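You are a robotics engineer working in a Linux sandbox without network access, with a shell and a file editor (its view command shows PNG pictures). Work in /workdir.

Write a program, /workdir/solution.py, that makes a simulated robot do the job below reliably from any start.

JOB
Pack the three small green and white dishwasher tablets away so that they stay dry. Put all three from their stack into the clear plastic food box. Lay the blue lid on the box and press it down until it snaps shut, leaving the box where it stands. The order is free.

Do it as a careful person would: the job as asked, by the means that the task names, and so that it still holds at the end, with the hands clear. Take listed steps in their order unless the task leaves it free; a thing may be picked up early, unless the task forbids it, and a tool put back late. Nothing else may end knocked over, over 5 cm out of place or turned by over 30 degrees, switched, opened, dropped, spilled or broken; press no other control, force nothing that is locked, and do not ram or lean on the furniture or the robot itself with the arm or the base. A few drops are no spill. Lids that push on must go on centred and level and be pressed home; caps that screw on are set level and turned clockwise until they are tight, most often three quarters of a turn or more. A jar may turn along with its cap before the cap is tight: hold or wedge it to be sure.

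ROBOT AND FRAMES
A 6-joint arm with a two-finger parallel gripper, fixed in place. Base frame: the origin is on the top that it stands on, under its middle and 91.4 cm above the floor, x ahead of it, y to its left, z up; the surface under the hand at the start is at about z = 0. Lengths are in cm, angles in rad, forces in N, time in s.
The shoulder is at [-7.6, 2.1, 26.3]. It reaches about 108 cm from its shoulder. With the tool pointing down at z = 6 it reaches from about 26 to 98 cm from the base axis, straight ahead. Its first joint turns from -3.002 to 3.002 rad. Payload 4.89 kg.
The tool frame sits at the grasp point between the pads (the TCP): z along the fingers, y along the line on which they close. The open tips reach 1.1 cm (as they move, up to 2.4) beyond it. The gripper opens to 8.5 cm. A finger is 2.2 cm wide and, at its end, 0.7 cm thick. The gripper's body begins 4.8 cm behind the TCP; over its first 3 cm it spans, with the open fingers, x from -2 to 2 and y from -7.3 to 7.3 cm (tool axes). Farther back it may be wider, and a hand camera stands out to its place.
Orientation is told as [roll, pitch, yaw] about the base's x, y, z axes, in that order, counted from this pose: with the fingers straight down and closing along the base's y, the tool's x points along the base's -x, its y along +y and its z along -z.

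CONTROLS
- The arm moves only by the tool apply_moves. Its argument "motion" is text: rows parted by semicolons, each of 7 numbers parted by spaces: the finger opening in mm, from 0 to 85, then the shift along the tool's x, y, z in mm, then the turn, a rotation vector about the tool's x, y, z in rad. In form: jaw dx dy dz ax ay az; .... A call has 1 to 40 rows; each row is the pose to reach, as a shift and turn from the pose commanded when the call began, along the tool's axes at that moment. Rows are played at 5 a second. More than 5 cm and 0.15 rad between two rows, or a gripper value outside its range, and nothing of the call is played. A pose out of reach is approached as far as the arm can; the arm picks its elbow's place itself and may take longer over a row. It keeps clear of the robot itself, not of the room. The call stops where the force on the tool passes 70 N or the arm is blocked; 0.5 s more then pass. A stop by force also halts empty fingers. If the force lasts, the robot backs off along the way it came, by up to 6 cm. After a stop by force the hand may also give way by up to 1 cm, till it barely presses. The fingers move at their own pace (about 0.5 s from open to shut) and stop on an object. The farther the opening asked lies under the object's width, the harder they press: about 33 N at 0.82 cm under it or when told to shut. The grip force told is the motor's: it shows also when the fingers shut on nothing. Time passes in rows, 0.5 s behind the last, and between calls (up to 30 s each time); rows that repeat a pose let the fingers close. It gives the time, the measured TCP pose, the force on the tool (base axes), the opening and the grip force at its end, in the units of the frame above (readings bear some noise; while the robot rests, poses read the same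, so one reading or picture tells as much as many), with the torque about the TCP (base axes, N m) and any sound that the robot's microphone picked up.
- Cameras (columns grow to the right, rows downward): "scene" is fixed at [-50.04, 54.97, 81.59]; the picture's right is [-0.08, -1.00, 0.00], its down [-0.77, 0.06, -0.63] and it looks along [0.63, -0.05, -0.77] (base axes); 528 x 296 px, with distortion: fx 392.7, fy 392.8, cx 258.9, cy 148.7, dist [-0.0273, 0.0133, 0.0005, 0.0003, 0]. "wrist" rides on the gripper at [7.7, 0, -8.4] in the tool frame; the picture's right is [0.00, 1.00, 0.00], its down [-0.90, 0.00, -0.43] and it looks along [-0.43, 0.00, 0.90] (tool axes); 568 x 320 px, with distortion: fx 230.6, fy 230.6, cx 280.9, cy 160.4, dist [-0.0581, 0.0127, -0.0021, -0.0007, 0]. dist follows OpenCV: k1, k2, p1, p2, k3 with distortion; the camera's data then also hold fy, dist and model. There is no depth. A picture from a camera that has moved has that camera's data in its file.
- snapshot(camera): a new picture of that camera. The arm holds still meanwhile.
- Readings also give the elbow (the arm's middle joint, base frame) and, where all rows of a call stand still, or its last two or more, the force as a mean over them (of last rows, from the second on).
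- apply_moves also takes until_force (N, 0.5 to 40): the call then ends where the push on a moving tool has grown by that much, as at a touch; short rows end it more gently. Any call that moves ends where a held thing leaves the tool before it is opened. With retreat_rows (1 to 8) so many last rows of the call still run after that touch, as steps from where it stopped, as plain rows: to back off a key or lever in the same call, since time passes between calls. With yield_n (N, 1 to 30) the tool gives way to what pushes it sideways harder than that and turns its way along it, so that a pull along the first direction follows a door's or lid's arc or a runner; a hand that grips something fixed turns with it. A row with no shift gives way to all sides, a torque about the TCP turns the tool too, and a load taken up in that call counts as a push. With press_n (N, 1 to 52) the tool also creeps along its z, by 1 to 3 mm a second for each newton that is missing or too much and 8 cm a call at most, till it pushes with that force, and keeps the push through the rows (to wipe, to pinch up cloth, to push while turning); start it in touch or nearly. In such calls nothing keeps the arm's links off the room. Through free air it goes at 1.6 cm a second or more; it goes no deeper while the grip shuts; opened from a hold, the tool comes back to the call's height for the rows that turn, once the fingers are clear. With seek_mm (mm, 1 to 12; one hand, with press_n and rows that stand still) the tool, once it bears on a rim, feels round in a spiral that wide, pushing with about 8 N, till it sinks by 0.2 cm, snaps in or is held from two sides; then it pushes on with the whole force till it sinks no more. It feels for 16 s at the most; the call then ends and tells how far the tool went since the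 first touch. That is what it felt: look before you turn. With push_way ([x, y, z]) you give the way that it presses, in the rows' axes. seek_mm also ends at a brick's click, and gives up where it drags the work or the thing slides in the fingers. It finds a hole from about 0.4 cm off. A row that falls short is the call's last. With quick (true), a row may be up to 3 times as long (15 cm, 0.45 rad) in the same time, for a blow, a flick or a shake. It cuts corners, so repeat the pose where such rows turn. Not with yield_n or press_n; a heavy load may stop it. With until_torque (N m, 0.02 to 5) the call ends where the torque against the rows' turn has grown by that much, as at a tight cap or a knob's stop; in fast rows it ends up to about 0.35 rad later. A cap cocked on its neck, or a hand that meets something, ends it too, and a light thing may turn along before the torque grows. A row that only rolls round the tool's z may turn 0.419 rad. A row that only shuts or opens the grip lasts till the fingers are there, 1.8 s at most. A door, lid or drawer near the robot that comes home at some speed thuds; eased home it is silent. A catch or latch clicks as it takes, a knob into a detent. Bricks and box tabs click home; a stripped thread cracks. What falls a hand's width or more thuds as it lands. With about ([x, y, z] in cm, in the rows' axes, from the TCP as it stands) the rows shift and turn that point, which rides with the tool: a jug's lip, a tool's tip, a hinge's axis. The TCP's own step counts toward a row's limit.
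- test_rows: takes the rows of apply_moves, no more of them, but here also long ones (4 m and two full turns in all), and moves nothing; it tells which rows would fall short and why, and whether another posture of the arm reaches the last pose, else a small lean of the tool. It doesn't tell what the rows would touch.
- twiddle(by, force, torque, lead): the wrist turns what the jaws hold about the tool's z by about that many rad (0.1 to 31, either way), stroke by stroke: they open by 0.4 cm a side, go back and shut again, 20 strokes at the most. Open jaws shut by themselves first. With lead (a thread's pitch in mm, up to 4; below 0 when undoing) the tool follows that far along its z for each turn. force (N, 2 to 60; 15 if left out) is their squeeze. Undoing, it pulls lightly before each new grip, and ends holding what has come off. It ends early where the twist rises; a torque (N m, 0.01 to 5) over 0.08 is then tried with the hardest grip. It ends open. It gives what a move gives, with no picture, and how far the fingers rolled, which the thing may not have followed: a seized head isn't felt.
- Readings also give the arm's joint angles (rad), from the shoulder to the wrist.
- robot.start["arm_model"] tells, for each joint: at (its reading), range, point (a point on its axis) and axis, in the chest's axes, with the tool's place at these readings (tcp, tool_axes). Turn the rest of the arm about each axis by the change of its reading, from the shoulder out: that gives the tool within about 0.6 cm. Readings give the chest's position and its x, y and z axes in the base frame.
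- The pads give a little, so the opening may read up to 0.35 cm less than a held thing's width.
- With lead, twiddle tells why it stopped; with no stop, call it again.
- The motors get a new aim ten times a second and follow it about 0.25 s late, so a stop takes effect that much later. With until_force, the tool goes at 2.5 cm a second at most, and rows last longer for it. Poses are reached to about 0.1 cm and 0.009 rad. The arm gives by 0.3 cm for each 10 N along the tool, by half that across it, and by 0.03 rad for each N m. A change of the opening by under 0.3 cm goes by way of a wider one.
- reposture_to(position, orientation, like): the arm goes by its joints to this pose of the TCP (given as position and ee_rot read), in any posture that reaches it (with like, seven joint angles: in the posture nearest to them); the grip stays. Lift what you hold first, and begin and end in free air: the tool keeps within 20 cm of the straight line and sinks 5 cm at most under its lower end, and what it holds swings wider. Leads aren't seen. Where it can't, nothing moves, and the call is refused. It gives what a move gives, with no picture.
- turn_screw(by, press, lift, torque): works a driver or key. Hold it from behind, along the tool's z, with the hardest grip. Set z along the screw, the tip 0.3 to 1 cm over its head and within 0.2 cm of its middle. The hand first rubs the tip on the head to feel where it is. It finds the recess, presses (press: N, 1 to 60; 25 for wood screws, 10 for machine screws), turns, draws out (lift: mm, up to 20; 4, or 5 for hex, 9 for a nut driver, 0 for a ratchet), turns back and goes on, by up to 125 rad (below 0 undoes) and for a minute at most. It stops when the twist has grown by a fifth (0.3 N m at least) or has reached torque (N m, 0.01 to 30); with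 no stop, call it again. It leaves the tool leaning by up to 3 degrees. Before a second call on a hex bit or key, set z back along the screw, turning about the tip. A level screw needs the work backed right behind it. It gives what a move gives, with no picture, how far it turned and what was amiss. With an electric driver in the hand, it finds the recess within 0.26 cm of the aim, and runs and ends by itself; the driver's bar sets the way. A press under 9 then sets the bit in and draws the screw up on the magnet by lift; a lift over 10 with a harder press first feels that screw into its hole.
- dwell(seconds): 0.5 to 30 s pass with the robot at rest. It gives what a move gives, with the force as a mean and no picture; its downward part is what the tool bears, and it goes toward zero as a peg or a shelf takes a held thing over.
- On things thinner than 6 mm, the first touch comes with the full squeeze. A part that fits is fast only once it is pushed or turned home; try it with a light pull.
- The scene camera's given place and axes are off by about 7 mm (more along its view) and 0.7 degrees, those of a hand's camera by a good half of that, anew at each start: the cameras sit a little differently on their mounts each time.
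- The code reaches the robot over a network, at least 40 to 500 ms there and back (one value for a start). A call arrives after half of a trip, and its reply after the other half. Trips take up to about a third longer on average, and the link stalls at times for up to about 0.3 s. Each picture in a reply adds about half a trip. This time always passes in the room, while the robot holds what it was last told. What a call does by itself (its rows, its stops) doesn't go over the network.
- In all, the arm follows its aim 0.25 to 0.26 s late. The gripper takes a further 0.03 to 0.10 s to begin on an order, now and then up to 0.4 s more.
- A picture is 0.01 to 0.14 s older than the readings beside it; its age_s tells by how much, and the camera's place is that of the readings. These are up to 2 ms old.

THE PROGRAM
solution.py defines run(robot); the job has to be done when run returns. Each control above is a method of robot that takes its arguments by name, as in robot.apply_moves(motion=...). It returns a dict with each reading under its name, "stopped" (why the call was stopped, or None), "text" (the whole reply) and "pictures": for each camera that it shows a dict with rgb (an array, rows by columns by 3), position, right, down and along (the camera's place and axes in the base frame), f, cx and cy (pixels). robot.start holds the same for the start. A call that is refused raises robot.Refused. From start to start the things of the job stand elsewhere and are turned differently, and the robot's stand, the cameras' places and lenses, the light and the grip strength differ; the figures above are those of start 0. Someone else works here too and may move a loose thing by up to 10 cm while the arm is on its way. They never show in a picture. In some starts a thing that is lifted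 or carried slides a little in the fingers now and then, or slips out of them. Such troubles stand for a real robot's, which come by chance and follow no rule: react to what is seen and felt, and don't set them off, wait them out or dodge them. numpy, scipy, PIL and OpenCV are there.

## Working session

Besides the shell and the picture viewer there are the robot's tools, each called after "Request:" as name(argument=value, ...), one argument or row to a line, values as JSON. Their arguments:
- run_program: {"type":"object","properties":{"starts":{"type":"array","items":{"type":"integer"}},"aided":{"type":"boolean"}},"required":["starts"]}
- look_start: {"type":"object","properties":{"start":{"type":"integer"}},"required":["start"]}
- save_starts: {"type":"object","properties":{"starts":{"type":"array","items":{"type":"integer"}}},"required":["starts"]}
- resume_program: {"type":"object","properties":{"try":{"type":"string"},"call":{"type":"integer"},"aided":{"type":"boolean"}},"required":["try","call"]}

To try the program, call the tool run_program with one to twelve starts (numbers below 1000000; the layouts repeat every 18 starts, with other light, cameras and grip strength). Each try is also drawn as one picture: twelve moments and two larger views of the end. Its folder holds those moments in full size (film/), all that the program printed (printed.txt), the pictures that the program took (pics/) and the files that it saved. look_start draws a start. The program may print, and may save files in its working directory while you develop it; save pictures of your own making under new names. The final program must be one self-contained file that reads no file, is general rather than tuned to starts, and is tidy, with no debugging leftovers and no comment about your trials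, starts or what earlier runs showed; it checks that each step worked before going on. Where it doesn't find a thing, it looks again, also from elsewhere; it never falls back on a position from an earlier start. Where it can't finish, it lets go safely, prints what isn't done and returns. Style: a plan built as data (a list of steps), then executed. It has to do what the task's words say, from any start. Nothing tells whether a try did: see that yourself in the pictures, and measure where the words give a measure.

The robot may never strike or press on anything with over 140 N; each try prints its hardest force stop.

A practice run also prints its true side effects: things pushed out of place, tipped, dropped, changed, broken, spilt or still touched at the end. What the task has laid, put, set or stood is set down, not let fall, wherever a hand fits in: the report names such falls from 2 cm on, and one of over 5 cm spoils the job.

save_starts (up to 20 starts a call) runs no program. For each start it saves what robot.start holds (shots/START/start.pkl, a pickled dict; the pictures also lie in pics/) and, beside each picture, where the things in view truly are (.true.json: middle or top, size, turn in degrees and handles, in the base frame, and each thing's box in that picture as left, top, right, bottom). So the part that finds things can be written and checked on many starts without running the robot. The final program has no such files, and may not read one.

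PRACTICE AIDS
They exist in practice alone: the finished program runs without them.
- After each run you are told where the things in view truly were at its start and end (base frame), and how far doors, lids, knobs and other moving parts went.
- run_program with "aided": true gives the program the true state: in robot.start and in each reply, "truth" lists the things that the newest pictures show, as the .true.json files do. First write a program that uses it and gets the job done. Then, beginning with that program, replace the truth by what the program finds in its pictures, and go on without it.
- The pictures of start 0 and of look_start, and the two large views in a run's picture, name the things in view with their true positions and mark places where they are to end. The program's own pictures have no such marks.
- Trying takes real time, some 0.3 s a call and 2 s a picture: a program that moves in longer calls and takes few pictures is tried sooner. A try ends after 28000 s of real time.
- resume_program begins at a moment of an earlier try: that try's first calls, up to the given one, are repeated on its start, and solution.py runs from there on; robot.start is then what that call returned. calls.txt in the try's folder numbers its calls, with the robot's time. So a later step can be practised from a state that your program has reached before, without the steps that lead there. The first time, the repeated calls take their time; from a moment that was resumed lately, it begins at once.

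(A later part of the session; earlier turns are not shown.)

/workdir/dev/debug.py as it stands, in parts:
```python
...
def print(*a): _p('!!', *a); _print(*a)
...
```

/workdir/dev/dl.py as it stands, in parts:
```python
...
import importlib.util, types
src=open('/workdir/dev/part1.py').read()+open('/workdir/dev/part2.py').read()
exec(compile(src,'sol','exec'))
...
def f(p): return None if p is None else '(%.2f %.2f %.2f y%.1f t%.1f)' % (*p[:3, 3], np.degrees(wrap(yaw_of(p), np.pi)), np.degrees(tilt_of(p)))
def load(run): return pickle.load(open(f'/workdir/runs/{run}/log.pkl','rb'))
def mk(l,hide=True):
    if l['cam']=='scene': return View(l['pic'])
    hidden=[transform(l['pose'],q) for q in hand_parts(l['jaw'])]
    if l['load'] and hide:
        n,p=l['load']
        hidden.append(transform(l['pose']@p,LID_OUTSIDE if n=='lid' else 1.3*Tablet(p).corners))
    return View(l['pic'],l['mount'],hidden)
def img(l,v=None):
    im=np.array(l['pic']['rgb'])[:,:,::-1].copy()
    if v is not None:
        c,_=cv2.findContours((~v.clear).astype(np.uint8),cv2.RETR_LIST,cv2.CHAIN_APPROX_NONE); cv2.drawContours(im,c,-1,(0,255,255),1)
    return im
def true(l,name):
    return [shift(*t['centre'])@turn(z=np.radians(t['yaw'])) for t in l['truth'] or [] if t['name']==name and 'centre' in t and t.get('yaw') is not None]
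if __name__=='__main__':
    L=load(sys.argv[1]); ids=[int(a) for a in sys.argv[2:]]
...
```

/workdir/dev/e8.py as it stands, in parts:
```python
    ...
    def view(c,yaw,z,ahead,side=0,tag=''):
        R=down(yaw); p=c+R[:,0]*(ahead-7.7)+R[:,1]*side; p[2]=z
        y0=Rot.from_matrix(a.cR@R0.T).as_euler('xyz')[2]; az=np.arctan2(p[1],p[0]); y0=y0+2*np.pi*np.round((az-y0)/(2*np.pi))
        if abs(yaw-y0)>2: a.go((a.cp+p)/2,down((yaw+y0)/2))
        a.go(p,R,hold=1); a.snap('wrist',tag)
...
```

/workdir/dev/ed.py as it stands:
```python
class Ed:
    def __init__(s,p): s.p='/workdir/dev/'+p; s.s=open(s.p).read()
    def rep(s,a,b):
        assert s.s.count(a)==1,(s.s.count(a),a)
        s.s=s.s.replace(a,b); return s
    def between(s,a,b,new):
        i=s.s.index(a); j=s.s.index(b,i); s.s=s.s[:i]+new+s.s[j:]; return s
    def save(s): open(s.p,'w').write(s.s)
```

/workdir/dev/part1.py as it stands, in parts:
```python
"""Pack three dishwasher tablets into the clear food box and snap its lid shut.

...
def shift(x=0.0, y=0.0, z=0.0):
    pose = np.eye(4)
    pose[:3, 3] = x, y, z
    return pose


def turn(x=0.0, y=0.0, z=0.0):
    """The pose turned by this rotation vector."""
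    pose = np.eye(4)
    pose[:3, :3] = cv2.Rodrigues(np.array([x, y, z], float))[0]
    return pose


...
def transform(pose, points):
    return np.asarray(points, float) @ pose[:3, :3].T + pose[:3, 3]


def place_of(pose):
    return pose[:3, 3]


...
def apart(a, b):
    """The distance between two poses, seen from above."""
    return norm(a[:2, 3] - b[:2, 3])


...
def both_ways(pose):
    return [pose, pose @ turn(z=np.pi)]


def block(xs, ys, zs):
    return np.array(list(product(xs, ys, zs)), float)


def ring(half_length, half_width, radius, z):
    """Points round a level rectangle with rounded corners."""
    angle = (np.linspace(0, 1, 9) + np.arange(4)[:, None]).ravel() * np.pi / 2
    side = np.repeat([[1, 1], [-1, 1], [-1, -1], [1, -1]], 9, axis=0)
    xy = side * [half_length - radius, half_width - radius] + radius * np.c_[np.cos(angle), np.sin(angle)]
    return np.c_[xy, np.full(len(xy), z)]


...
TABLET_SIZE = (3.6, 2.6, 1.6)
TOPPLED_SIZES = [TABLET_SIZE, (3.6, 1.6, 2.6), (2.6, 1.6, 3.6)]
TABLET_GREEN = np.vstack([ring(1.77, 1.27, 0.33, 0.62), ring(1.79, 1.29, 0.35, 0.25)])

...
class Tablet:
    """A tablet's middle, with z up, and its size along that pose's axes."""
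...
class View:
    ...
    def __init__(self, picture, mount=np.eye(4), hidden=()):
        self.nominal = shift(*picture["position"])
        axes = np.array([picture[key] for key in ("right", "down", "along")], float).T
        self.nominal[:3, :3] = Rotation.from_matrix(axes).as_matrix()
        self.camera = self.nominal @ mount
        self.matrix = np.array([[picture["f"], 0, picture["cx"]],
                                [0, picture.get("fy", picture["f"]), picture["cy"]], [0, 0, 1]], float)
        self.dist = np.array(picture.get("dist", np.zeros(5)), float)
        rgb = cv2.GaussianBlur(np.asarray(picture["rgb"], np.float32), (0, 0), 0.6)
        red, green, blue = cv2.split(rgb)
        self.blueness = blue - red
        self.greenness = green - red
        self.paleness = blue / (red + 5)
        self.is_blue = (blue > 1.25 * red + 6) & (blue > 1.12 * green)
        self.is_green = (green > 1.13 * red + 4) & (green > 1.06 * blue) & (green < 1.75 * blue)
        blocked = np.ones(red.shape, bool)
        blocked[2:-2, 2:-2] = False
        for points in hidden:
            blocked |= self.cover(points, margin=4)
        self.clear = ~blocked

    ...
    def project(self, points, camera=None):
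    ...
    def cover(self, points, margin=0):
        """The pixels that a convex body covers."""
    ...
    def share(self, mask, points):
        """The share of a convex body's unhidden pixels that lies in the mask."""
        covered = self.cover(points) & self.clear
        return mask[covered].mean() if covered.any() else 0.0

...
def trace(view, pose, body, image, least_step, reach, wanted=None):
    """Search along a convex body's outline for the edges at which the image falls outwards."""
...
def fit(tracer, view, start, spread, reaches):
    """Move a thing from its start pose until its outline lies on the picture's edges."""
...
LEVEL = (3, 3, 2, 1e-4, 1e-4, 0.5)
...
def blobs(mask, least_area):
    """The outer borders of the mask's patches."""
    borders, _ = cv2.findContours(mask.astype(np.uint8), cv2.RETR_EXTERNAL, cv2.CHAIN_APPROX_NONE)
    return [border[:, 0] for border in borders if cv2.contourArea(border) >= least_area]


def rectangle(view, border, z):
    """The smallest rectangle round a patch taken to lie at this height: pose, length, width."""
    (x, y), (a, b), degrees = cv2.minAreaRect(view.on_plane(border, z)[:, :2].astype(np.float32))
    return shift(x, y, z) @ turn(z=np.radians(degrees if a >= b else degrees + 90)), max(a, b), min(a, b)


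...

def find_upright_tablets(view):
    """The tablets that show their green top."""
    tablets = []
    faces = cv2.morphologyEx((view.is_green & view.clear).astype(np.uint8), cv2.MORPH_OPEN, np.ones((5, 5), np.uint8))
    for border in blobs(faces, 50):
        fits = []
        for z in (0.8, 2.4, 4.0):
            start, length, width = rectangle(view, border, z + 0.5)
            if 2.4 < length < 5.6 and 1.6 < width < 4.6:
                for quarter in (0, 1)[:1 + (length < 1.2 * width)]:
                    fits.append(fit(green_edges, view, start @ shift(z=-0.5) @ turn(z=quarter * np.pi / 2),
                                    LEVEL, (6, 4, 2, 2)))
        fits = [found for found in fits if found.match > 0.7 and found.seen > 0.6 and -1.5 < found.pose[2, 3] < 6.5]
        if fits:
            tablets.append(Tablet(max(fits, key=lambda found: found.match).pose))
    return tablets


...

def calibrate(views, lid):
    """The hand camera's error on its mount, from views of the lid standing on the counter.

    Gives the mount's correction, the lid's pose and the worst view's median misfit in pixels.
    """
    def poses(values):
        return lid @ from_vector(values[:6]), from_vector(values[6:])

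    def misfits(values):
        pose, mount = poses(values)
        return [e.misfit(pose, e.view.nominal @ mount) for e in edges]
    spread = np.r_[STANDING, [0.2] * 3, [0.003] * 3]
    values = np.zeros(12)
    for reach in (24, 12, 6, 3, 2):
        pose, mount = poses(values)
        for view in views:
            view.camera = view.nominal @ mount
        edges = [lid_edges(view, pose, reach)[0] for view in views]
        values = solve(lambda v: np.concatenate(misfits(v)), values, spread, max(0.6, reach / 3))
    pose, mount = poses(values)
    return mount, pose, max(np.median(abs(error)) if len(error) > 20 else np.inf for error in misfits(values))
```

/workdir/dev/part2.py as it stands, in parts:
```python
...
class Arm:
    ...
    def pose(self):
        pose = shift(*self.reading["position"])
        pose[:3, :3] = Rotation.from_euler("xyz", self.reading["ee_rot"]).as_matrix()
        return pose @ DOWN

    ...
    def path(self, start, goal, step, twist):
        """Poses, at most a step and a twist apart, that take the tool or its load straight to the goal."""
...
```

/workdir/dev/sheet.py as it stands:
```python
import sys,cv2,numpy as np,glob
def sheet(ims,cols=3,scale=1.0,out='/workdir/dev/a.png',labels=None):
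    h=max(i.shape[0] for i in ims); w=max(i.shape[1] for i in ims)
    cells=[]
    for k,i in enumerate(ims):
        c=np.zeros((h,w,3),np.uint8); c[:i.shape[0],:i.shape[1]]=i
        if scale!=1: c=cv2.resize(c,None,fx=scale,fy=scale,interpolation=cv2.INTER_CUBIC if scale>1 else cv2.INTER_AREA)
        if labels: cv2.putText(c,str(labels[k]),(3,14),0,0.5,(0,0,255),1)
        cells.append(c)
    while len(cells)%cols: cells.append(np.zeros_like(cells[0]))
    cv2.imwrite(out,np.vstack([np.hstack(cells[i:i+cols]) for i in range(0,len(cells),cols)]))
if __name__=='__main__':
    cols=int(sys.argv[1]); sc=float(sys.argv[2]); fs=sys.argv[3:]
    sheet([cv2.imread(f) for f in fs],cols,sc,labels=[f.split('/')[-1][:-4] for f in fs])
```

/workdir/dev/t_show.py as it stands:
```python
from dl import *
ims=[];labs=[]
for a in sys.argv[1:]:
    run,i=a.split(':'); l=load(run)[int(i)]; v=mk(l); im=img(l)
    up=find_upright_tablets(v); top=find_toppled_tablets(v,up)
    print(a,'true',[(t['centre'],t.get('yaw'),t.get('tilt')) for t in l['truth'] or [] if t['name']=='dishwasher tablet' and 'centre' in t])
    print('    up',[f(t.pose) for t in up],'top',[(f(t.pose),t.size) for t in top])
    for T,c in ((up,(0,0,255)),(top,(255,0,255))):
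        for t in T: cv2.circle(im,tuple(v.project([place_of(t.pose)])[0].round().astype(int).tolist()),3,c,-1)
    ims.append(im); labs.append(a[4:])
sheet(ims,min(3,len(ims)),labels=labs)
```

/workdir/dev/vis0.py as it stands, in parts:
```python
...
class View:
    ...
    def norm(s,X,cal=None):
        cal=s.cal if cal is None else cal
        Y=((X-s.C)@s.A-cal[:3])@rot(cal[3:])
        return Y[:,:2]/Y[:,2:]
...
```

View /workdir/dev/a.png

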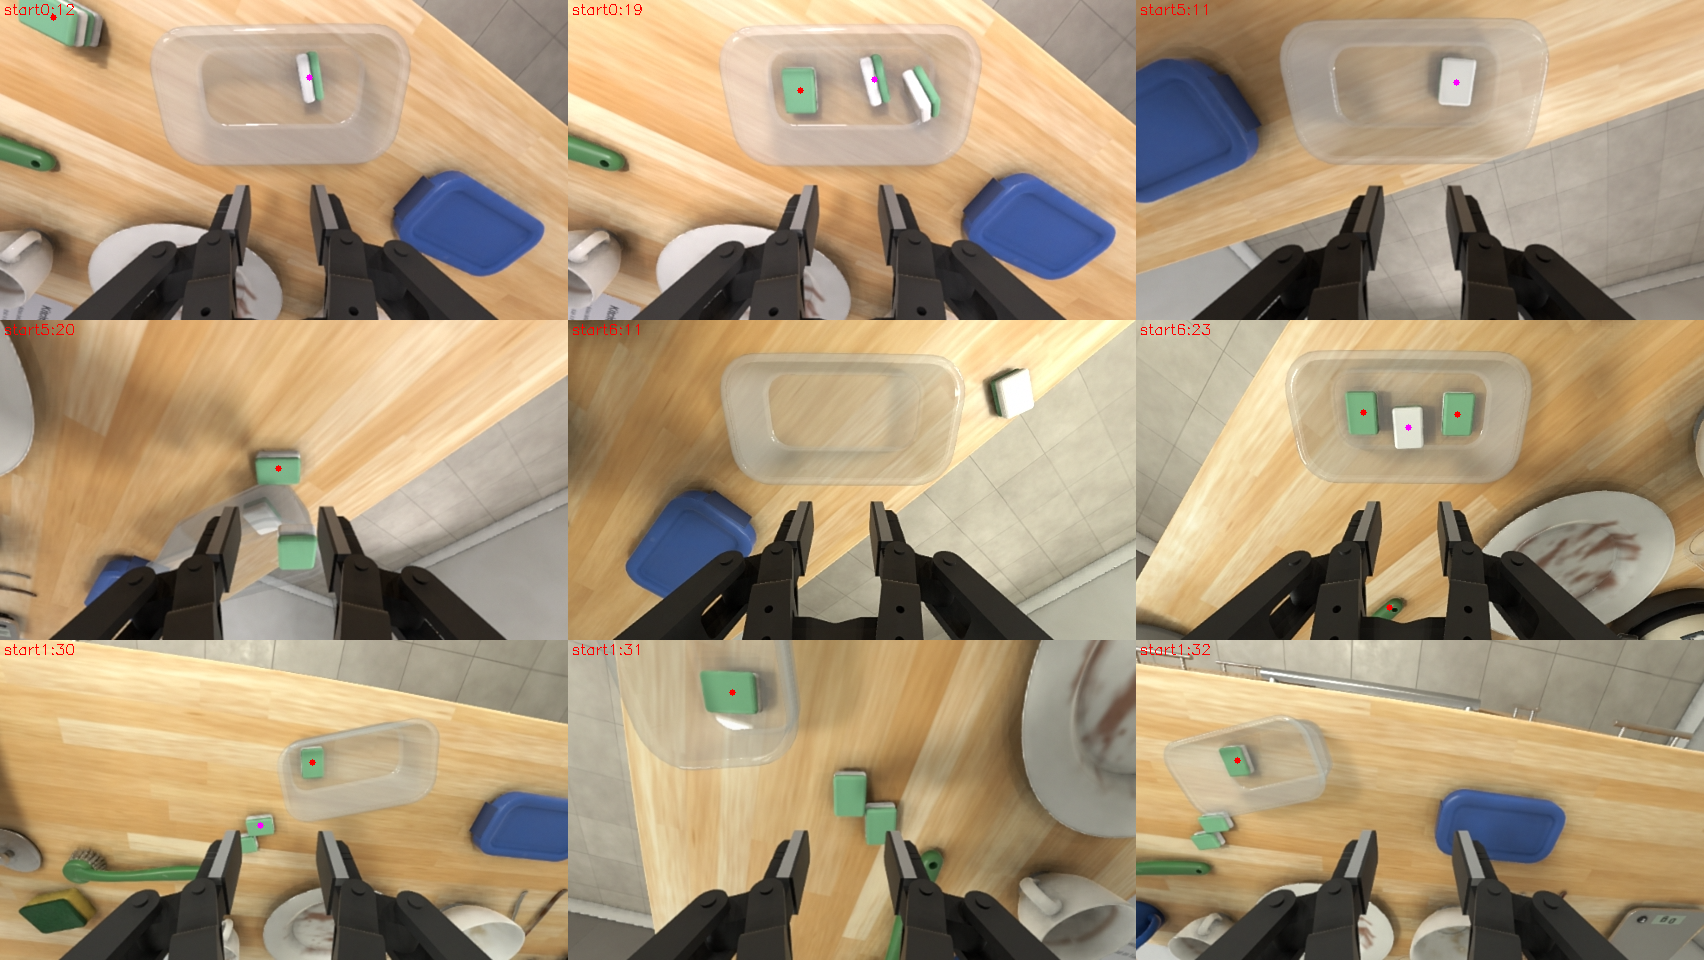

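```bash
cd /workdir/dev && python3 - <<'E'
from dl import *
ims=[]
for run,i,(x,y) in [('027_start0',19,(290,90)),('027_start5',11,(300,85)),('027_start6',23,(270,100)),('027_start6',11,(420,80)),('027_start1',31,(290,160)),('024_start11',33,(340,150))]:
    l=load(run)[i]; v=mk(l); im=img(l); rgb=cv2.GaussianBlur(np.float32(l['pic']['rgb']),(0,0),0.6)
    c=lambda a: cv2.resize(a[max(0,y-50):max(0,y-50)+100,x-95:x+95],None,fx=2.8,fy=2.8,interpolation=cv2.INTER_NEAREST)
    cm=lambda a,lo,hi: cv2.applyColorMap(np.uint8(np.clip((a-lo)/(hi-lo),0,1)*255),cv2.COLORMAP_TURBO)
    ims+=[c(im),c(cm(v.paleness,0.5,1.2)),c(cm(rgb[...,2],60,255))]
sheet(ims,3)
E
```

```text
(no output)
```

View /workdir/dev/a.png

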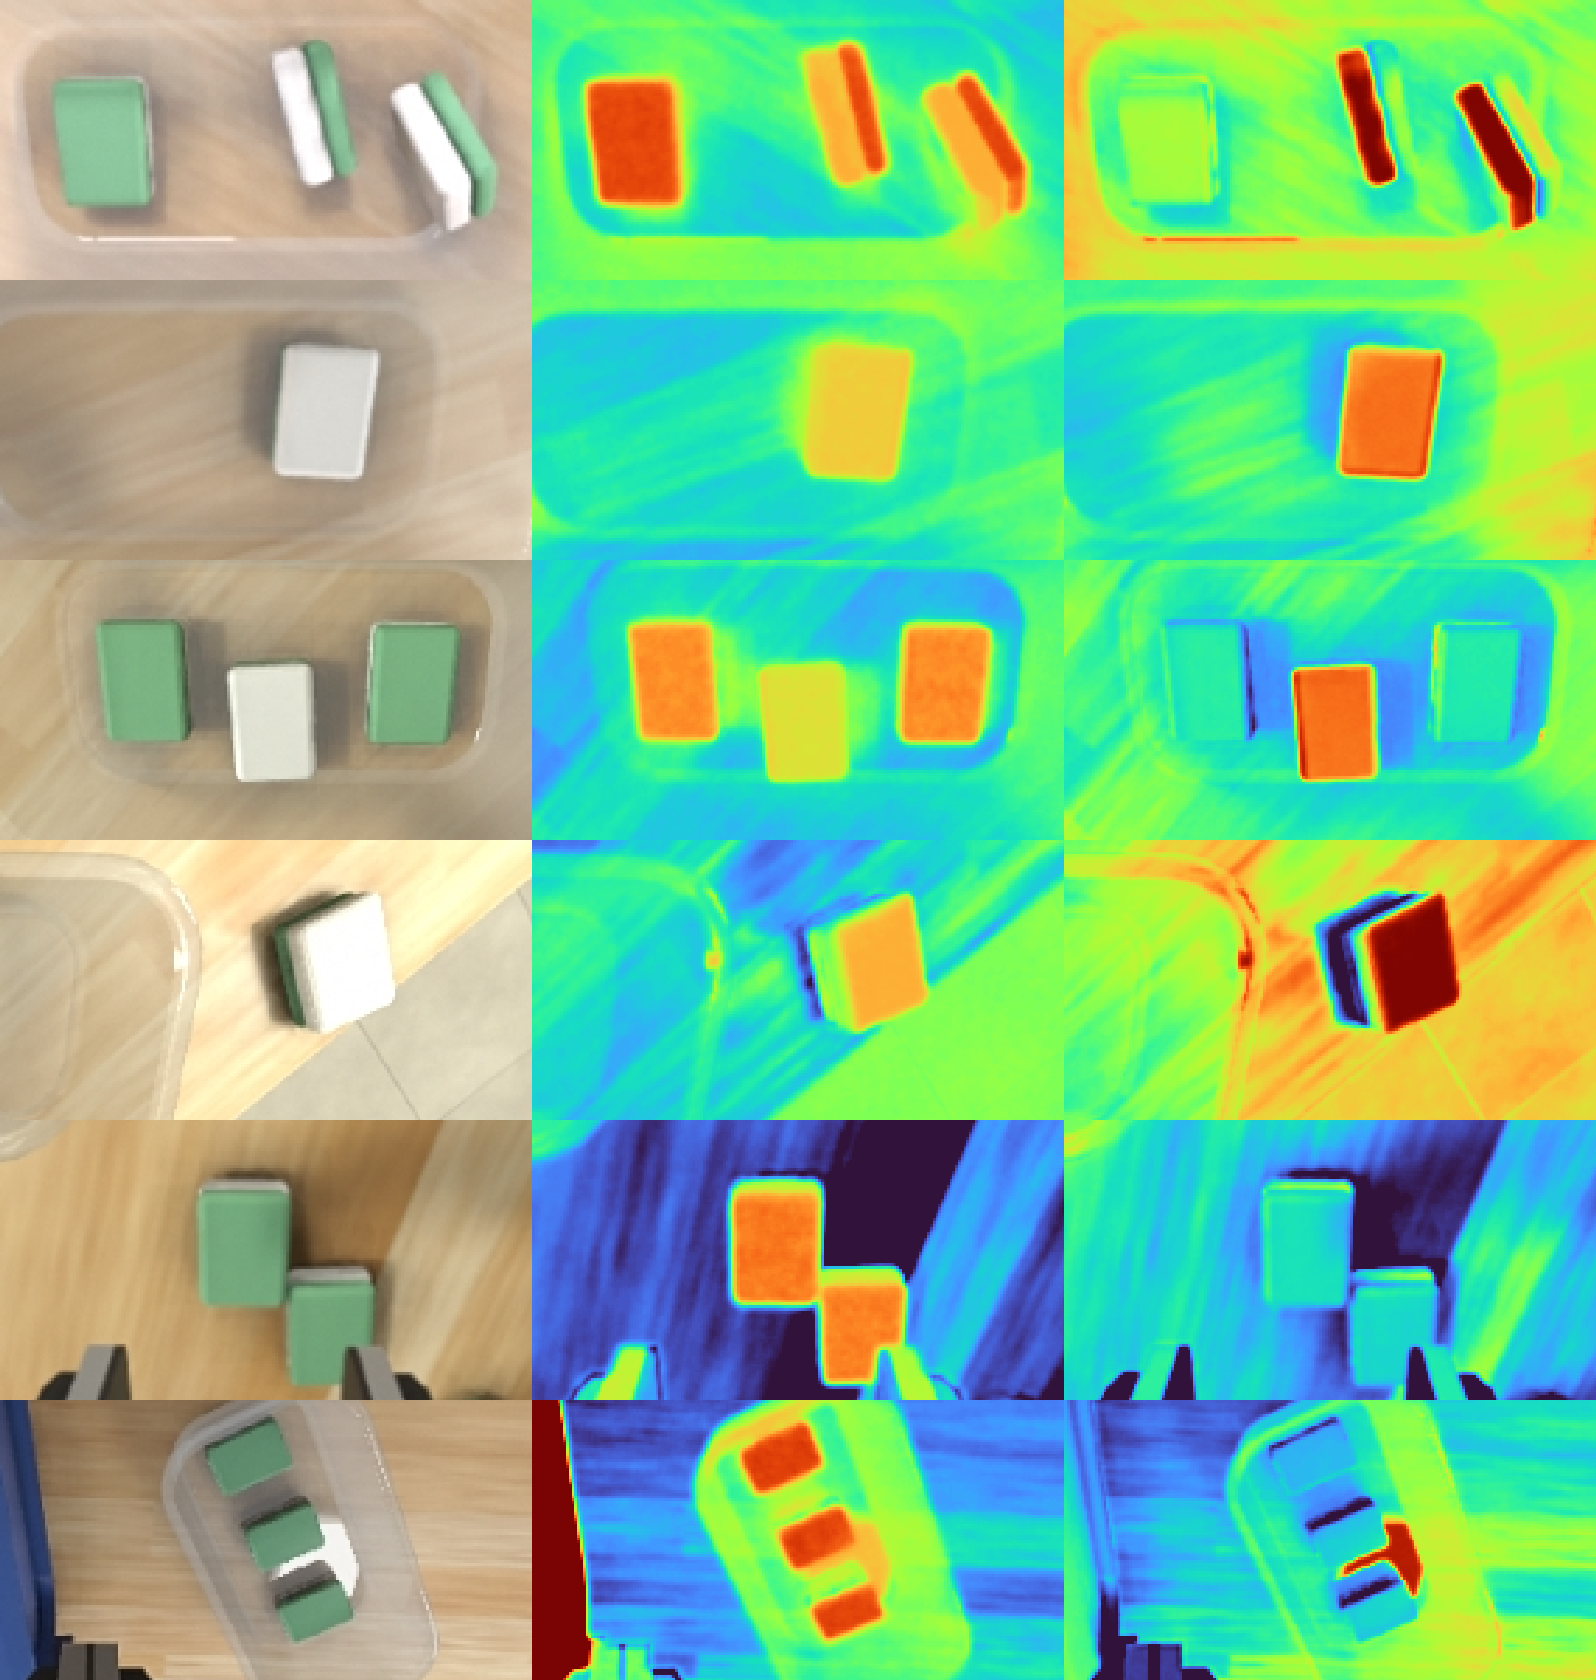

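```bash
cd /workdir/dev && python3 - <<'E'
from ed import Ed
e=Ed('part1.py')
e.rep('''TOPPLED_SIZES = [TABLET_SIZE, (3.6, 1.6, 2.6), (2.6, 1.6, 3.6)]
''','')
e.rep('''        self.paleness = blue / (red + 5)
''','''        self.paleness = blue / (red + 5)
        self.whiteness = 2 * rgb.min(axis=2) - rgb.max(axis=2)
''')
e.between('def find_upright_tablets(view):','def calibrate(views, lid):','''def best_apart(fits):
    """Of these pairs of a score and a tablet, the best tablets that do not stand in each other's place."""
    tablets = []
    for _, tablet in sorted(fits, key=lambda entry: -entry[0]):
        if all(apart(tablet.pose, other.pose) > 0.6 * min(tablet.size[1], other.size[1]) + 0.4 for other in tablets):
            tablets.append(tablet)
    return tablets


def green_starts(view, border, z):
    """Poses from which to fit tablets to a green patch. A large patch may be several that touch."""
    start, length, width = rectangle(view, border, z + 0.5)
    if 2.4 < length < 5.6 and 1.6 < width < 4.6:
        yield from (start @ shift(z=-0.5) @ turn(z=k * np.pi / 2) for k in range(1 + (length < 1.2 * width)))
    if 4.6 < length < 11.5 and 2.2 < width < 7.5 and z < TABLET_SIZE[2]:
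        ends = product((1.6 - length / 2, length / 2 - 1.6), {0, 1.5 - width / 2, width / 2 - 1.5}, range(4))
        yield from (start @ shift(x, y, -0.5) @ turn(z=k * np.pi / 4) for x, y, k in ends)


def find_upright_tablets(view):
    """The tablets that show their green top."""
    fits = []
    faces = cv2.morphologyEx((view.is_green & view.clear).astype(np.uint8), cv2.MORPH_OPEN, np.ones((5, 5), np.uint8))
    for border, z in product(blobs(faces, 50), (0.8, 2.4, 4.0, 6.9)):
        for start in green_starts(view, border, z):
            found = fit(green_edges, view, start, LEVEL, (6, 4, 2, 2))
            green = view.share(view.is_green, transform(found.pose, TABLET_GREEN))
            if found.match > 0.7 and found.seen > 0.6 and green > 0.88 and -1 < found.pose[2, 3] < 7.6:
                fits.append((found.match, Tablet(found.pose)))
    return best_apart(fits)


def toppled_fits(view, border):
    """The ways in which a toppled tablet explains this white patch: as its face, or as half of a side."""
    for size in (TABLET_SIZE, (3.6, 1.6, 2.6), (2.6, 1.6, 3.6)):
        on_side = size != TABLET_SIZE
        white = ring(size[0] / 2 - 0.05, 0.37 if on_side else 1.25, 0.2, size[2] / 2 - 0.05) + [0, 0.4 * on_side, 0]
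        start, length, width = rectangle(view, border, size[2])
        if not (0.8 < length / size[0] < 1.5 and -0.5 < width - np.ptp(white[:, 1]) < 1.6):
            continue

        def edges(view, pose, reach):
            return [trace(view, pose, white, view.whiteness, 12, reach)]
        for side in both_ways(start):
            found = fit(edges, view, side @ shift(y=-0.4 * on_side, z=-size[2] / 2), LEVEL, (6, 4, 2, 2))
            green = view.share(view.is_green, transform(found.pose, white * [1, -1, 1]))
            likely = found.match > 0.6 and green > 0.6 if on_side else found.match > 0.8 and green < 0.1
            if likely and found.seen > 0.7 and -1.2 < found.pose[2, 3] - size[2] / 2 < 4:
                yield found.match, Tablet(found.pose, size)


def find_toppled_tablets(view, upright):
    """The tablets that lie on a side or with their white face up."""
    free = view.clear.copy()
    for tablet in upright:
        free &= ~view.cover(transform(tablet.pose, tablet.corners), margin=1)
    patches = [border for level in range(120, 250, 25) for border in blobs(free & (view.whiteness > level), 25)]
    return best_apart([found for border in patches for found in toppled_fits(view, border)])


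''')
e.save()
E
cat > t_tab.py <<'E'
from dl import *
import glob,os,time
from multiprocessing import Pool
def one(d):
    out=[];n=0;T=0;tot=0
    run=os.path.basename(d); L=load(run); last=None; seenkeys=set()
    for i,l in enumerate(L):
        if l['cam']!='wrist' or (l['load'] and l['load'][0]=='lid') or l['truth'] is None or np.allclose(l['mount'],np.eye(4)): continue
        tr=[t for t in l['truth'] if t['name']=='dishwasher tablet' and 'centre' in t and t['centre'][2]<8]
        lid=[t for t in l['truth'] if t['name']=='lid' and 'centre' in t]
        if lid and lid[0]['centre'][2]>3: continue
        key=str((np.round(l['pose'][:3,:]).tolist(),[np.round(t['centre']).tolist() for t in tr]))
        if key in seenkeys: continue
        seenkeys.add(key)
        v=mk(l); t0=time.time(); up=find_upright_tablets(v); top=find_toppled_tablets(v,up); T+=time.time()-t0; n+=1
        found=up+top; close=l['pose'][2,3]<13
        for t in tr:
            c=np.array(t['centre']); 
            if any(o is not t and norm(np.subtract(o['centre'],c)[:2])<1.5 and o['centre'][2]>c[2]+0.5 for o in tr): continue
            px=v.project([c])[0]
            if not(90<px[0]<470 and 35<px[1]<165): continue
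            tot+=1
            m=min(found,key=lambda x:norm(place_of(x.pose)-c),default=None)
            if m is None or norm(place_of(m.pose)-c)>2: out.append(f"{run}:{i} MISS {t['centre']} t{t['tilt']} px{px.round()} h{l['pose'][2,3]:.0f}")
            elif close and (norm((place_of(m.pose)-c)[:2])>0.4 or abs(m.pose[2,3]-c[2])>0.55): out.append(f"{run}:{i} OFF {t['centre']} t{t['tilt']} {f(m.pose)} {m.size}")
        for m in found:
            if all(norm(place_of(m.pose)-t['centre'])>2 for t in tr): out.append(f"{run}:{i} FALSE {f(m.pose)} {m.size} {'up' if any(m is u for u in up) else 'top'} h{l['pose'][2,3]:.0f}")
    return out,n,T,tot
if __name__=='__main__':
    ds=sorted(sum([glob.glob('/workdir/runs/'+p+'*') for p in sys.argv[1:]],[]))
    R=Pool(4).map(one,ds); o=sum([r[0] for r in R],[])
    print('\n'.join(o[:45])); print(len(o),'remarks; pics',sum(r[1] for r in R),'tablets',sum(r[3] for r in R),'s/pic',sum(r[2] for r in R)/sum(r[1] for r in R))
E
nproc; OMP_NUM_THREADS=1 python3 t_tab.py 020 021 027
```

```text
2
020_start2:6 MISS [31.1, 32.5, 4.0] t0 px[431. 141.] h28
020_start2:8 MISS [31.1, 32.5, 4.0] t0 px[441. 112.] h28
020_start2:12 MISS [31.1, 32.5, 2.4] t0 px[288. 157.] h10
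020_start2:18 MISS [48.2, 52.0, 1.2] t0 px[447. 132.] h15
020_start4:6 MISS [4.0, 40.0, 4.0] t0 px[439. 132.] h28
020_start4:8 MISS [4.0, 40.0, 4.0] t0 px[440. 123.] h28
021_start10:6 MISS [4.0, 45.0, 4.0] t0 px[407. 133.] h28
021_start11:6 MISS [4.0, 45.0, 4.0] t0 px[404. 134.] h28
021_start11:8 MISS [4.0, 45.0, 4.0] t0 px[410. 114.] h28
021_start11:18 FALSE (0.09 69.77 5.58 y32.3 t0.0) (2.6, 1.6, 3.6) top h15
021_start12:6 MISS [4.0, 40.0, 4.0] t0 px[441. 134.] h28
021_start12:8 MISS [4.0, 40.0, 4.0] t0 px[440. 140.] h28
021_start12:12 MISS [4.0, 40.0, 2.4] t0 px[285. 162.] h10
021_start12:14 MISS [7.7, 66.0, 1.2] t0 px[233. 100.] h12
021_start12:15 MISS [4.0, 40.0, 0.8] t0 px[282. 154.] h10
021_start12:16 MISS [4.4, 58.3, 1.2] t0 px[254. 115.] h22
021_start12:16 MISS [7.7, 66.0, 1.2] t0 px[313. 140.] h22
021_start12:16 MISS [-2.6, 39.4, 0.8] t0 px[97. 60.] h22
021_start12:17 MISS [4.4, 58.3, 1.2] t0 px[233.  96.] h12
021_start12:18 MISS [-2.6, 39.4, 0.8] t0 px[205. 162.] h10
021_start12:19 MISS [-2.6, 39.4, 0.8] t0 px[281. 156.] h10
021_start12:20 MISS [4.4, 58.3, 1.2] t0 px[254. 116.] h22
021_start12:20 MISS [7.7, 66.0, 1.2] t0 px[312. 140.] h22
021_start12:20 MISS [-0.6, 43.4, 0.8] t0 px[133.  77.] h22
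021_start12:22 MISS [-0.6, 43.4, 0.8] t0 px[319. 112.] h10
021_start12:23 MISS [-0.6, 43.4, 0.8] t0 px[284. 155.] h10
021_start12:25 MISS [7.9, 66.5, 1.2] t0 px[131. 157.] h15
021_start12:26 MISS [7.9, 66.5, 1.2] t0 px[228.  98.] h13
021_start12:27 MISS [7.9, 66.5, 1.2] t0 px[465. 142.] h15
021_start13:6 MISS [4.0, 45.0, 4.0] t0 px[408. 130.] h28
021_start13:8 MISS [4.0, 45.0, 4.0] t0 px[407. 140.] h28
021_start13:11 MISS [2.6, 63.5, 1.2] t0 px[336.  90.] h12
021_start13:12 MISS [4.0, 45.0, 2.4] t0 px[283. 157.] h10
021_start13:13 MISS [2.6, 63.5, 1.2] t0 px[334.  89.] h13
021_start13:14 MISS [2.9, 63.5, 1.2] t0 px[332.  90.] h13
021_start13:14 MISS [11.0, 64.5, 1.2] t0 px[236.  93.] h13
021_start13:15 MISS [4.0, 45.0, 0.8] t0 px[285. 150.] h10
021_start13:16 MISS [2.9, 63.5, 1.2] t0 px[331.  87.] h12
021_start13:16 MISS [11.0, 64.5, 1.2] t0 px[234.  91.] h12
021_start13:17 MISS [2.3, 63.4, 1.2] t0 px[342.  84.] h13
021_start13:17 MISS [11.6, 64.6, 1.2] t0 px[231.  88.] h13
021_start13:17 MISS [7.0, 64.1, 1.2] t0 px[286.  87.] h13
021_start14:6 MISS [31.1, 32.5, 4.0] t0 px[424. 141.] h28
021_start14:8 MISS [31.1, 32.5, 4.0] t0 px[428. 131.] h28
021_start14:11 MISS [46.7, 45.9, 1.2] t0 px[227.  91.] h13
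302 remarks; pics 405 tablets 584 s/pic 1.081611431380849
```

```bash
cd /workdir/dev && python3 - <<'E'
from ed import Ed
e=Ed('part1.py')
e.rep("green = view.share(view.is_green, transform(found.pose, TABLET_GREEN))\n            if found.match > 0.7 and found.seen > 0.6 and green > 0.88","green = view.share(view.is_green, transform(found.pose, TABLET_GREEN * [0.75, 0.7, 1]))\n            if found.match > 0.7 and found.seen > 0.6 and green > 0.9")
e.save()
E
sed -i 's/Pool(4)/Pool(2)/; s/if not(90<px\[0\]<470 and 35<px\[1\]<165): continue/if not(110<px[0]<450 and 35<px[1]<165) or l["pose"][2,3]>24: continue/' t_tab.py; OMP_NUM_THREADS=1 python3 t_tab.py 020 021 027
```

```text
020_start2:18 MISS [48.2, 52.0, 1.2] t0 px[447. 132.] h15
021_start12:25 MISS [7.9, 66.5, 1.2] t0 px[131. 157.] h15
021_start15:18 MISS [6.5, 62.9, 1.2] t0 px[136. 138.] h22
021_start8:7 FALSE (2.59 41.96 3.47 y-81.7 t0.0) (3.6, 1.6, 2.6) top h28
021_start8:12 FALSE (19.93 29.89 0.62 y-78.3 t0.0) (3.6, 2.6, 1.6) up h10
021_start8:15 FALSE (6.52 51.19 2.98 y1.6 t0.0) (2.6, 1.6, 3.6) top h10
027_start0:8 FALSE (18.01 37.65 1.15 y-83.7 t0.0) (3.6, 2.6, 1.6) up h13
027_start0:11 FALSE (2.00 42.05 3.18 y-88.2 t0.0) (3.6, 1.6, 2.6) top h22
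027_start0:12 FALSE (17.97 37.49 1.17 y-83.9 t0.0) (3.6, 2.6, 1.6) up h13
027_start0:14 FALSE (18.20 37.46 0.95 y-83.6 t0.0) (3.6, 2.6, 1.6) up h13
027_start0:15 FALSE (18.35 37.40 0.75 y-83.5 t0.0) (3.6, 2.6, 1.6) up h13
027_start0:17 FALSE (18.30 37.12 0.89 y-83.5 t0.0) (3.6, 2.6, 1.6) up h13
027_start0:19 OFF [-1.6, 61.8, 2.6] t90 (-1.97 61.01 3.35 y62.2 t0.0) (3.6, 1.6, 2.6)
027_start0:19 FALSE (18.07 37.39 1.11 y-83.4 t0.0) (3.6, 2.6, 1.6) up h12
027_start0:21 FALSE (-2.23 59.90 3.95 y66.8 t0.0) (3.6, 1.6, 2.6) top h22
027_start0:22 MISS [-0.7, 58.1, 1.7] t90 px[146. 152.] h22
027_start0:22 MISS [-1.6, 61.8, 2.6] t90 px[117. 160.] h22
027_start0:26 MISS [-1.6, 61.8, 2.6] t90 px[177. 140.] h20
027_start0:27 FALSE (0.12 60.45 4.11 y45.2 t0.0) (2.6, 1.6, 3.6) top h20
027_start0:28 MISS [-1.6, 61.8, 2.6] t90 px[160.  99.] h20
027_start0:28 FALSE (18.00 35.19 1.69 y-80.6 t0.0) (3.6, 2.6, 1.6) up h20
027_start0:28 FALSE (-1.59 60.51 4.36 y46.1 t0.0) (2.6, 1.6, 3.6) top h20
027_start0:29 FALSE (-2.55 58.02 4.51 y45.4 t0.0) (2.6, 1.6, 3.6) top h24
027_start0:29 FALSE (20.94 58.36 2.56 y-83.0 t0.0) (3.6, 2.6, 1.6) top h24
027_start0:30 FALSE (-0.52 58.54 5.02 y45.7 t0.0) (2.6, 1.6, 3.6) top h24
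027_start0:34 OFF [-1.6, 61.8, 2.6] t90 (-1.96 61.03 3.38 y62.7 t0.0) (3.6, 1.6, 2.6)
027_start0:34 FALSE (18.05 37.35 1.18 y-82.7 t0.0) (3.6, 2.6, 1.6) up h12
027_start0:36 FALSE (-2.18 60.13 3.62 y66.8 t0.0) (3.6, 1.6, 2.6) top h22
027_start0:37 MISS [-0.7, 58.1, 1.7] t90 px[148. 152.] h22
027_start0:37 MISS [-1.6, 61.8, 2.6] t90 px[120. 160.] h22
027_start0:40 MISS [-1.6, 61.8, 2.6] t90 px[390. 100.] h20
027_start0:40 FALSE (-2.38 60.27 4.16 y60.2 t0.0) (3.6, 1.6, 2.6) top h20
027_start0:40 FALSE (-1.78 56.59 5.05 y46.0 t0.0) (2.6, 1.6, 3.6) top h20
027_start0:41 MISS [-0.7, 58.1, 1.7] t90 px[211. 133.] h20
027_start0:41 MISS [-1.6, 61.8, 2.6] t90 px[179. 140.] h20
027_start0:42 FALSE (0.17 60.49 4.32 y45.2 t0.0) (2.6, 1.6, 3.6) top h20
027_start0:43 MISS [-1.6, 61.8, 2.6] t90 px[158. 101.] h20
027_start0:43 FALSE (18.77 33.80 0.93 y-83.4 t0.0) (3.6, 2.6, 1.6) up h20
027_start0:43 FALSE (-1.92 61.03 5.16 y45.9 t0.0) (2.6, 1.6, 3.6) top h20
027_start0:46 FALSE (-8.05 95.18 2.98 y0.1 t0.0) (3.6, 2.6, 1.6) top h24
027_start0:49 OFF [-1.6, 61.8, 2.6] t90 (-1.99 60.99 3.39 y62.1 t0.0) (3.6, 1.6, 2.6)
027_start0:49 FALSE (18.08 37.30 1.11 y-82.9 t0.0) (3.6, 2.6, 1.6) up h13
027_start0:51 FALSE (-2.32 59.69 3.98 y66.6 t0.0) (3.6, 1.6, 2.6) top h22
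027_start0:52 MISS [-0.7, 58.1, 1.7] t90 px[148. 153.] h22
027_start0:52 MISS [-1.6, 61.8, 2.6] t90 px[120. 161.] h22
85 remarks; pics 405 tablets 446 s/pic 0.6109259010832987
```

```bash
cd /workdir/dev && python3 t_show.py 021_start8:15 027_start0:22 027_start0:28 027_start0:29 027_start0:40 027_start0:46 | grep -v true | cut -c1-220; python3 - <<'E'
from dl import *
import glob,os
R=[];B=[]
for d in sorted(glob.glob('/workdir/runs/02[017]_*')):
    run=os.path.basename(d); L=load(run)
    for l in L[6:20]:
        if l['cam']!='wrist' or (l['load'] and l['load'][0]=='lid'): continue
        v=mk(l); rgb=np.float32(l['pic']['rgb'])
        for t in find_upright_tablets(v):
            m=v.cover(transform(t.pose,TABLET_GREEN*[0.75,0.7,1]))&v.clear; c=rgb[m].mean(0)
            ok=any(apart(t.pose,p)<2 for p in true(l,'dishwasher tablet'))
            (R if ok else B).append([c[0]/c[1],c[2]/c[1],c[1]])
np.set_printoptions(precision=2,suppress=True)
print(np.percentile(R,[0,1,50,99,100],axis=0)); print(np.array(B))
E
```

```text
    up ['(4.11 40.00 0.82 y89.7 t0.0)'] top [('(6.52 51.19 2.98 y1.6 t0.0)', (2.6, 1.6, 3.6))]
    up ['(2.76 53.44 0.74 y28.4 t0.0)'] top []
    up ['(2.83 53.37 1.36 y29.1 t0.0)', '(18.00 35.19 1.69 y-80.6 t0.0)'] top [('(-0.98 58.58 2.15 y46.5 t0.0)', (3.6, 1.6, 2.6)), ('(-1.59 60.51 4.36 y46.1 t0.0)', (2.6, 1.6, 3.6))]
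    up [] top [('(-2.48 61.06 3.08 y41.7 t0.0)', (3.6, 1.6, 2.6)), ('(-0.79 58.10 1.50 y45.8 t0.0)', (3.6, 1.6, 2.6)), ('(-2.55 58.02 4.51 y45.4 t0.0)', (2.6, 1.6, 3.6)), ('(20.94 58.36 2.56 y-83.0 t0.0)', (3.6, 2.6, 1.6
    up ['(2.82 53.18 1.55 y29.5 t0.0)'] top [('(-1.00 57.81 2.40 y46.0 t0.0)', (3.6, 1.6, 2.6)), ('(-2.38 60.27 4.16 y60.2 t0.0)', (3.6, 1.6, 2.6)), ('(-1.78 56.59 5.05 y46.0 t0.0)', (2.6, 1.6, 3.6))]
    up ['(2.86 53.21 1.09 y29.2 t0.0)'] top [('(-8.05 95.18 2.98 y0.1 t0.0)', (3.6, 2.6, 1.6))]
[[  0.66   0.68 113.17]
 [  0.66   0.68 118.65]
 [  0.7    0.74 157.72]
 [  0.74   0.81 200.14]
 [  0.74   0.82 212.17]]
[[  0.64   0.67  91.86]
 [  0.71   0.69 129.97]
 [  0.71   0.69 126.71]
 [  0.71   0.69 126.55]
 [  0.72   0.69 134.42]
 [  0.71   0.69 125.88]
 [  0.71   0.69 139.3 ]
 [  0.73   0.75 174.67]
 [  0.7    0.72 157.33]
 [  0.7    0.77 175.57]
 [  0.7    0.77 175.15]
 [  0.7    0.77 171.97]
 [  0.7    0.77 171.62]]
```

View /workdir/dev/a.png

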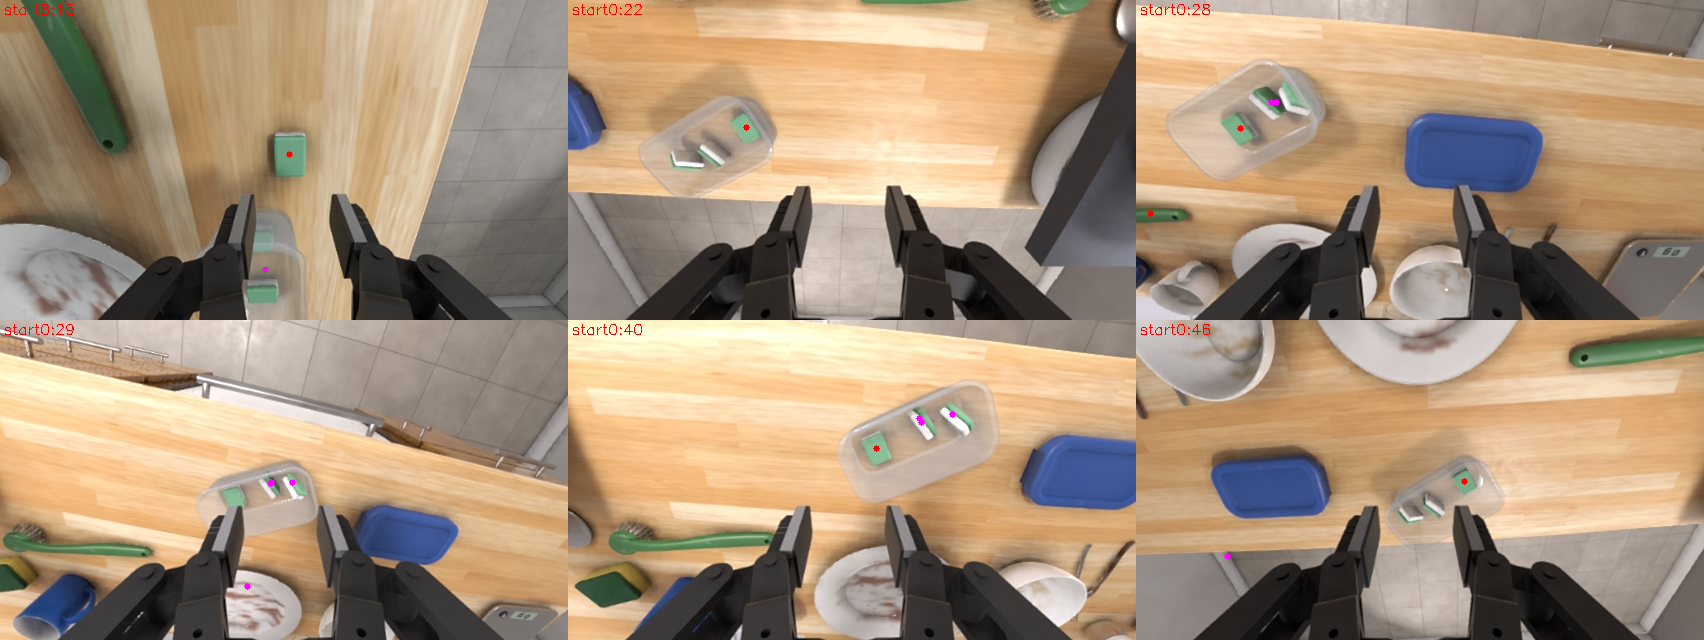

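```bash
cd /workdir/dev && python3 - <<'E'
from dl import *
import glob,os
np.set_printoptions(precision=2,suppress=True)
B=[]
for d in sorted(glob.glob('/workdir/runs/02[017]_*')):
    run=os.path.basename(d); L=load(run); C=[]
    for l in L[6:20]:
        b=true(l,'dish brush')
        if l['cam']!='wrist' or not b: continue
        v=mk(l); rgb=np.float32(l['pic']['rgb']); g=rgb[...,1]
        m=v.cover(transform(b[0],block((-12,12),(-2,2),(-1.5,1.5))))&v.clear&(g>1.15*rgb[...,0]+3)&(g>1.1*rgb[...,2])
        m=cv2.erode(np.uint8(m),np.ones((5,5)))>0
        if m.sum()>200:
            c=rgb[m]; C.append(np.r_[np.percentile(c[:,0]/c[:,1],[50,90]),np.percentile(c[:,2]/c[:,1],[50,90])])
    if C: print(run,np.max(C,axis=0))
E
```

```text
020_start2 [0.65 0.68 0.6  0.63]
020_start4 [0.66 0.71 0.66 0.72]
021_start10 [0.66 0.72 0.59 0.65]
021_start11 [0.64 0.68 0.63 0.67]
021_start12 [0.68 0.72 0.57 0.6 ]
021_start13 [0.73 0.79 0.65 0.72]
021_start14 [0.74 0.79 0.65 0.7 ]
021_start15 [0.7  0.76 0.64 0.7 ]
021_start16 [0.7  0.77 0.62 0.69]
021_start17 [0.66 0.69 0.62 0.65]
021_start7 [0.7  0.74 0.63 0.67]
021_start8 [0.65 0.75 0.69 0.79]
021_start9 [0.69 0.73 0.59 0.62]
027_start0 [0.7  0.79 0.68 0.77]
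027_start1 [0.67 0.73 0.61 0.68]
027_start5 [0.66 0.7  0.62 0.66]
027_start6 [0.68 0.73 0.6  0.66]
```

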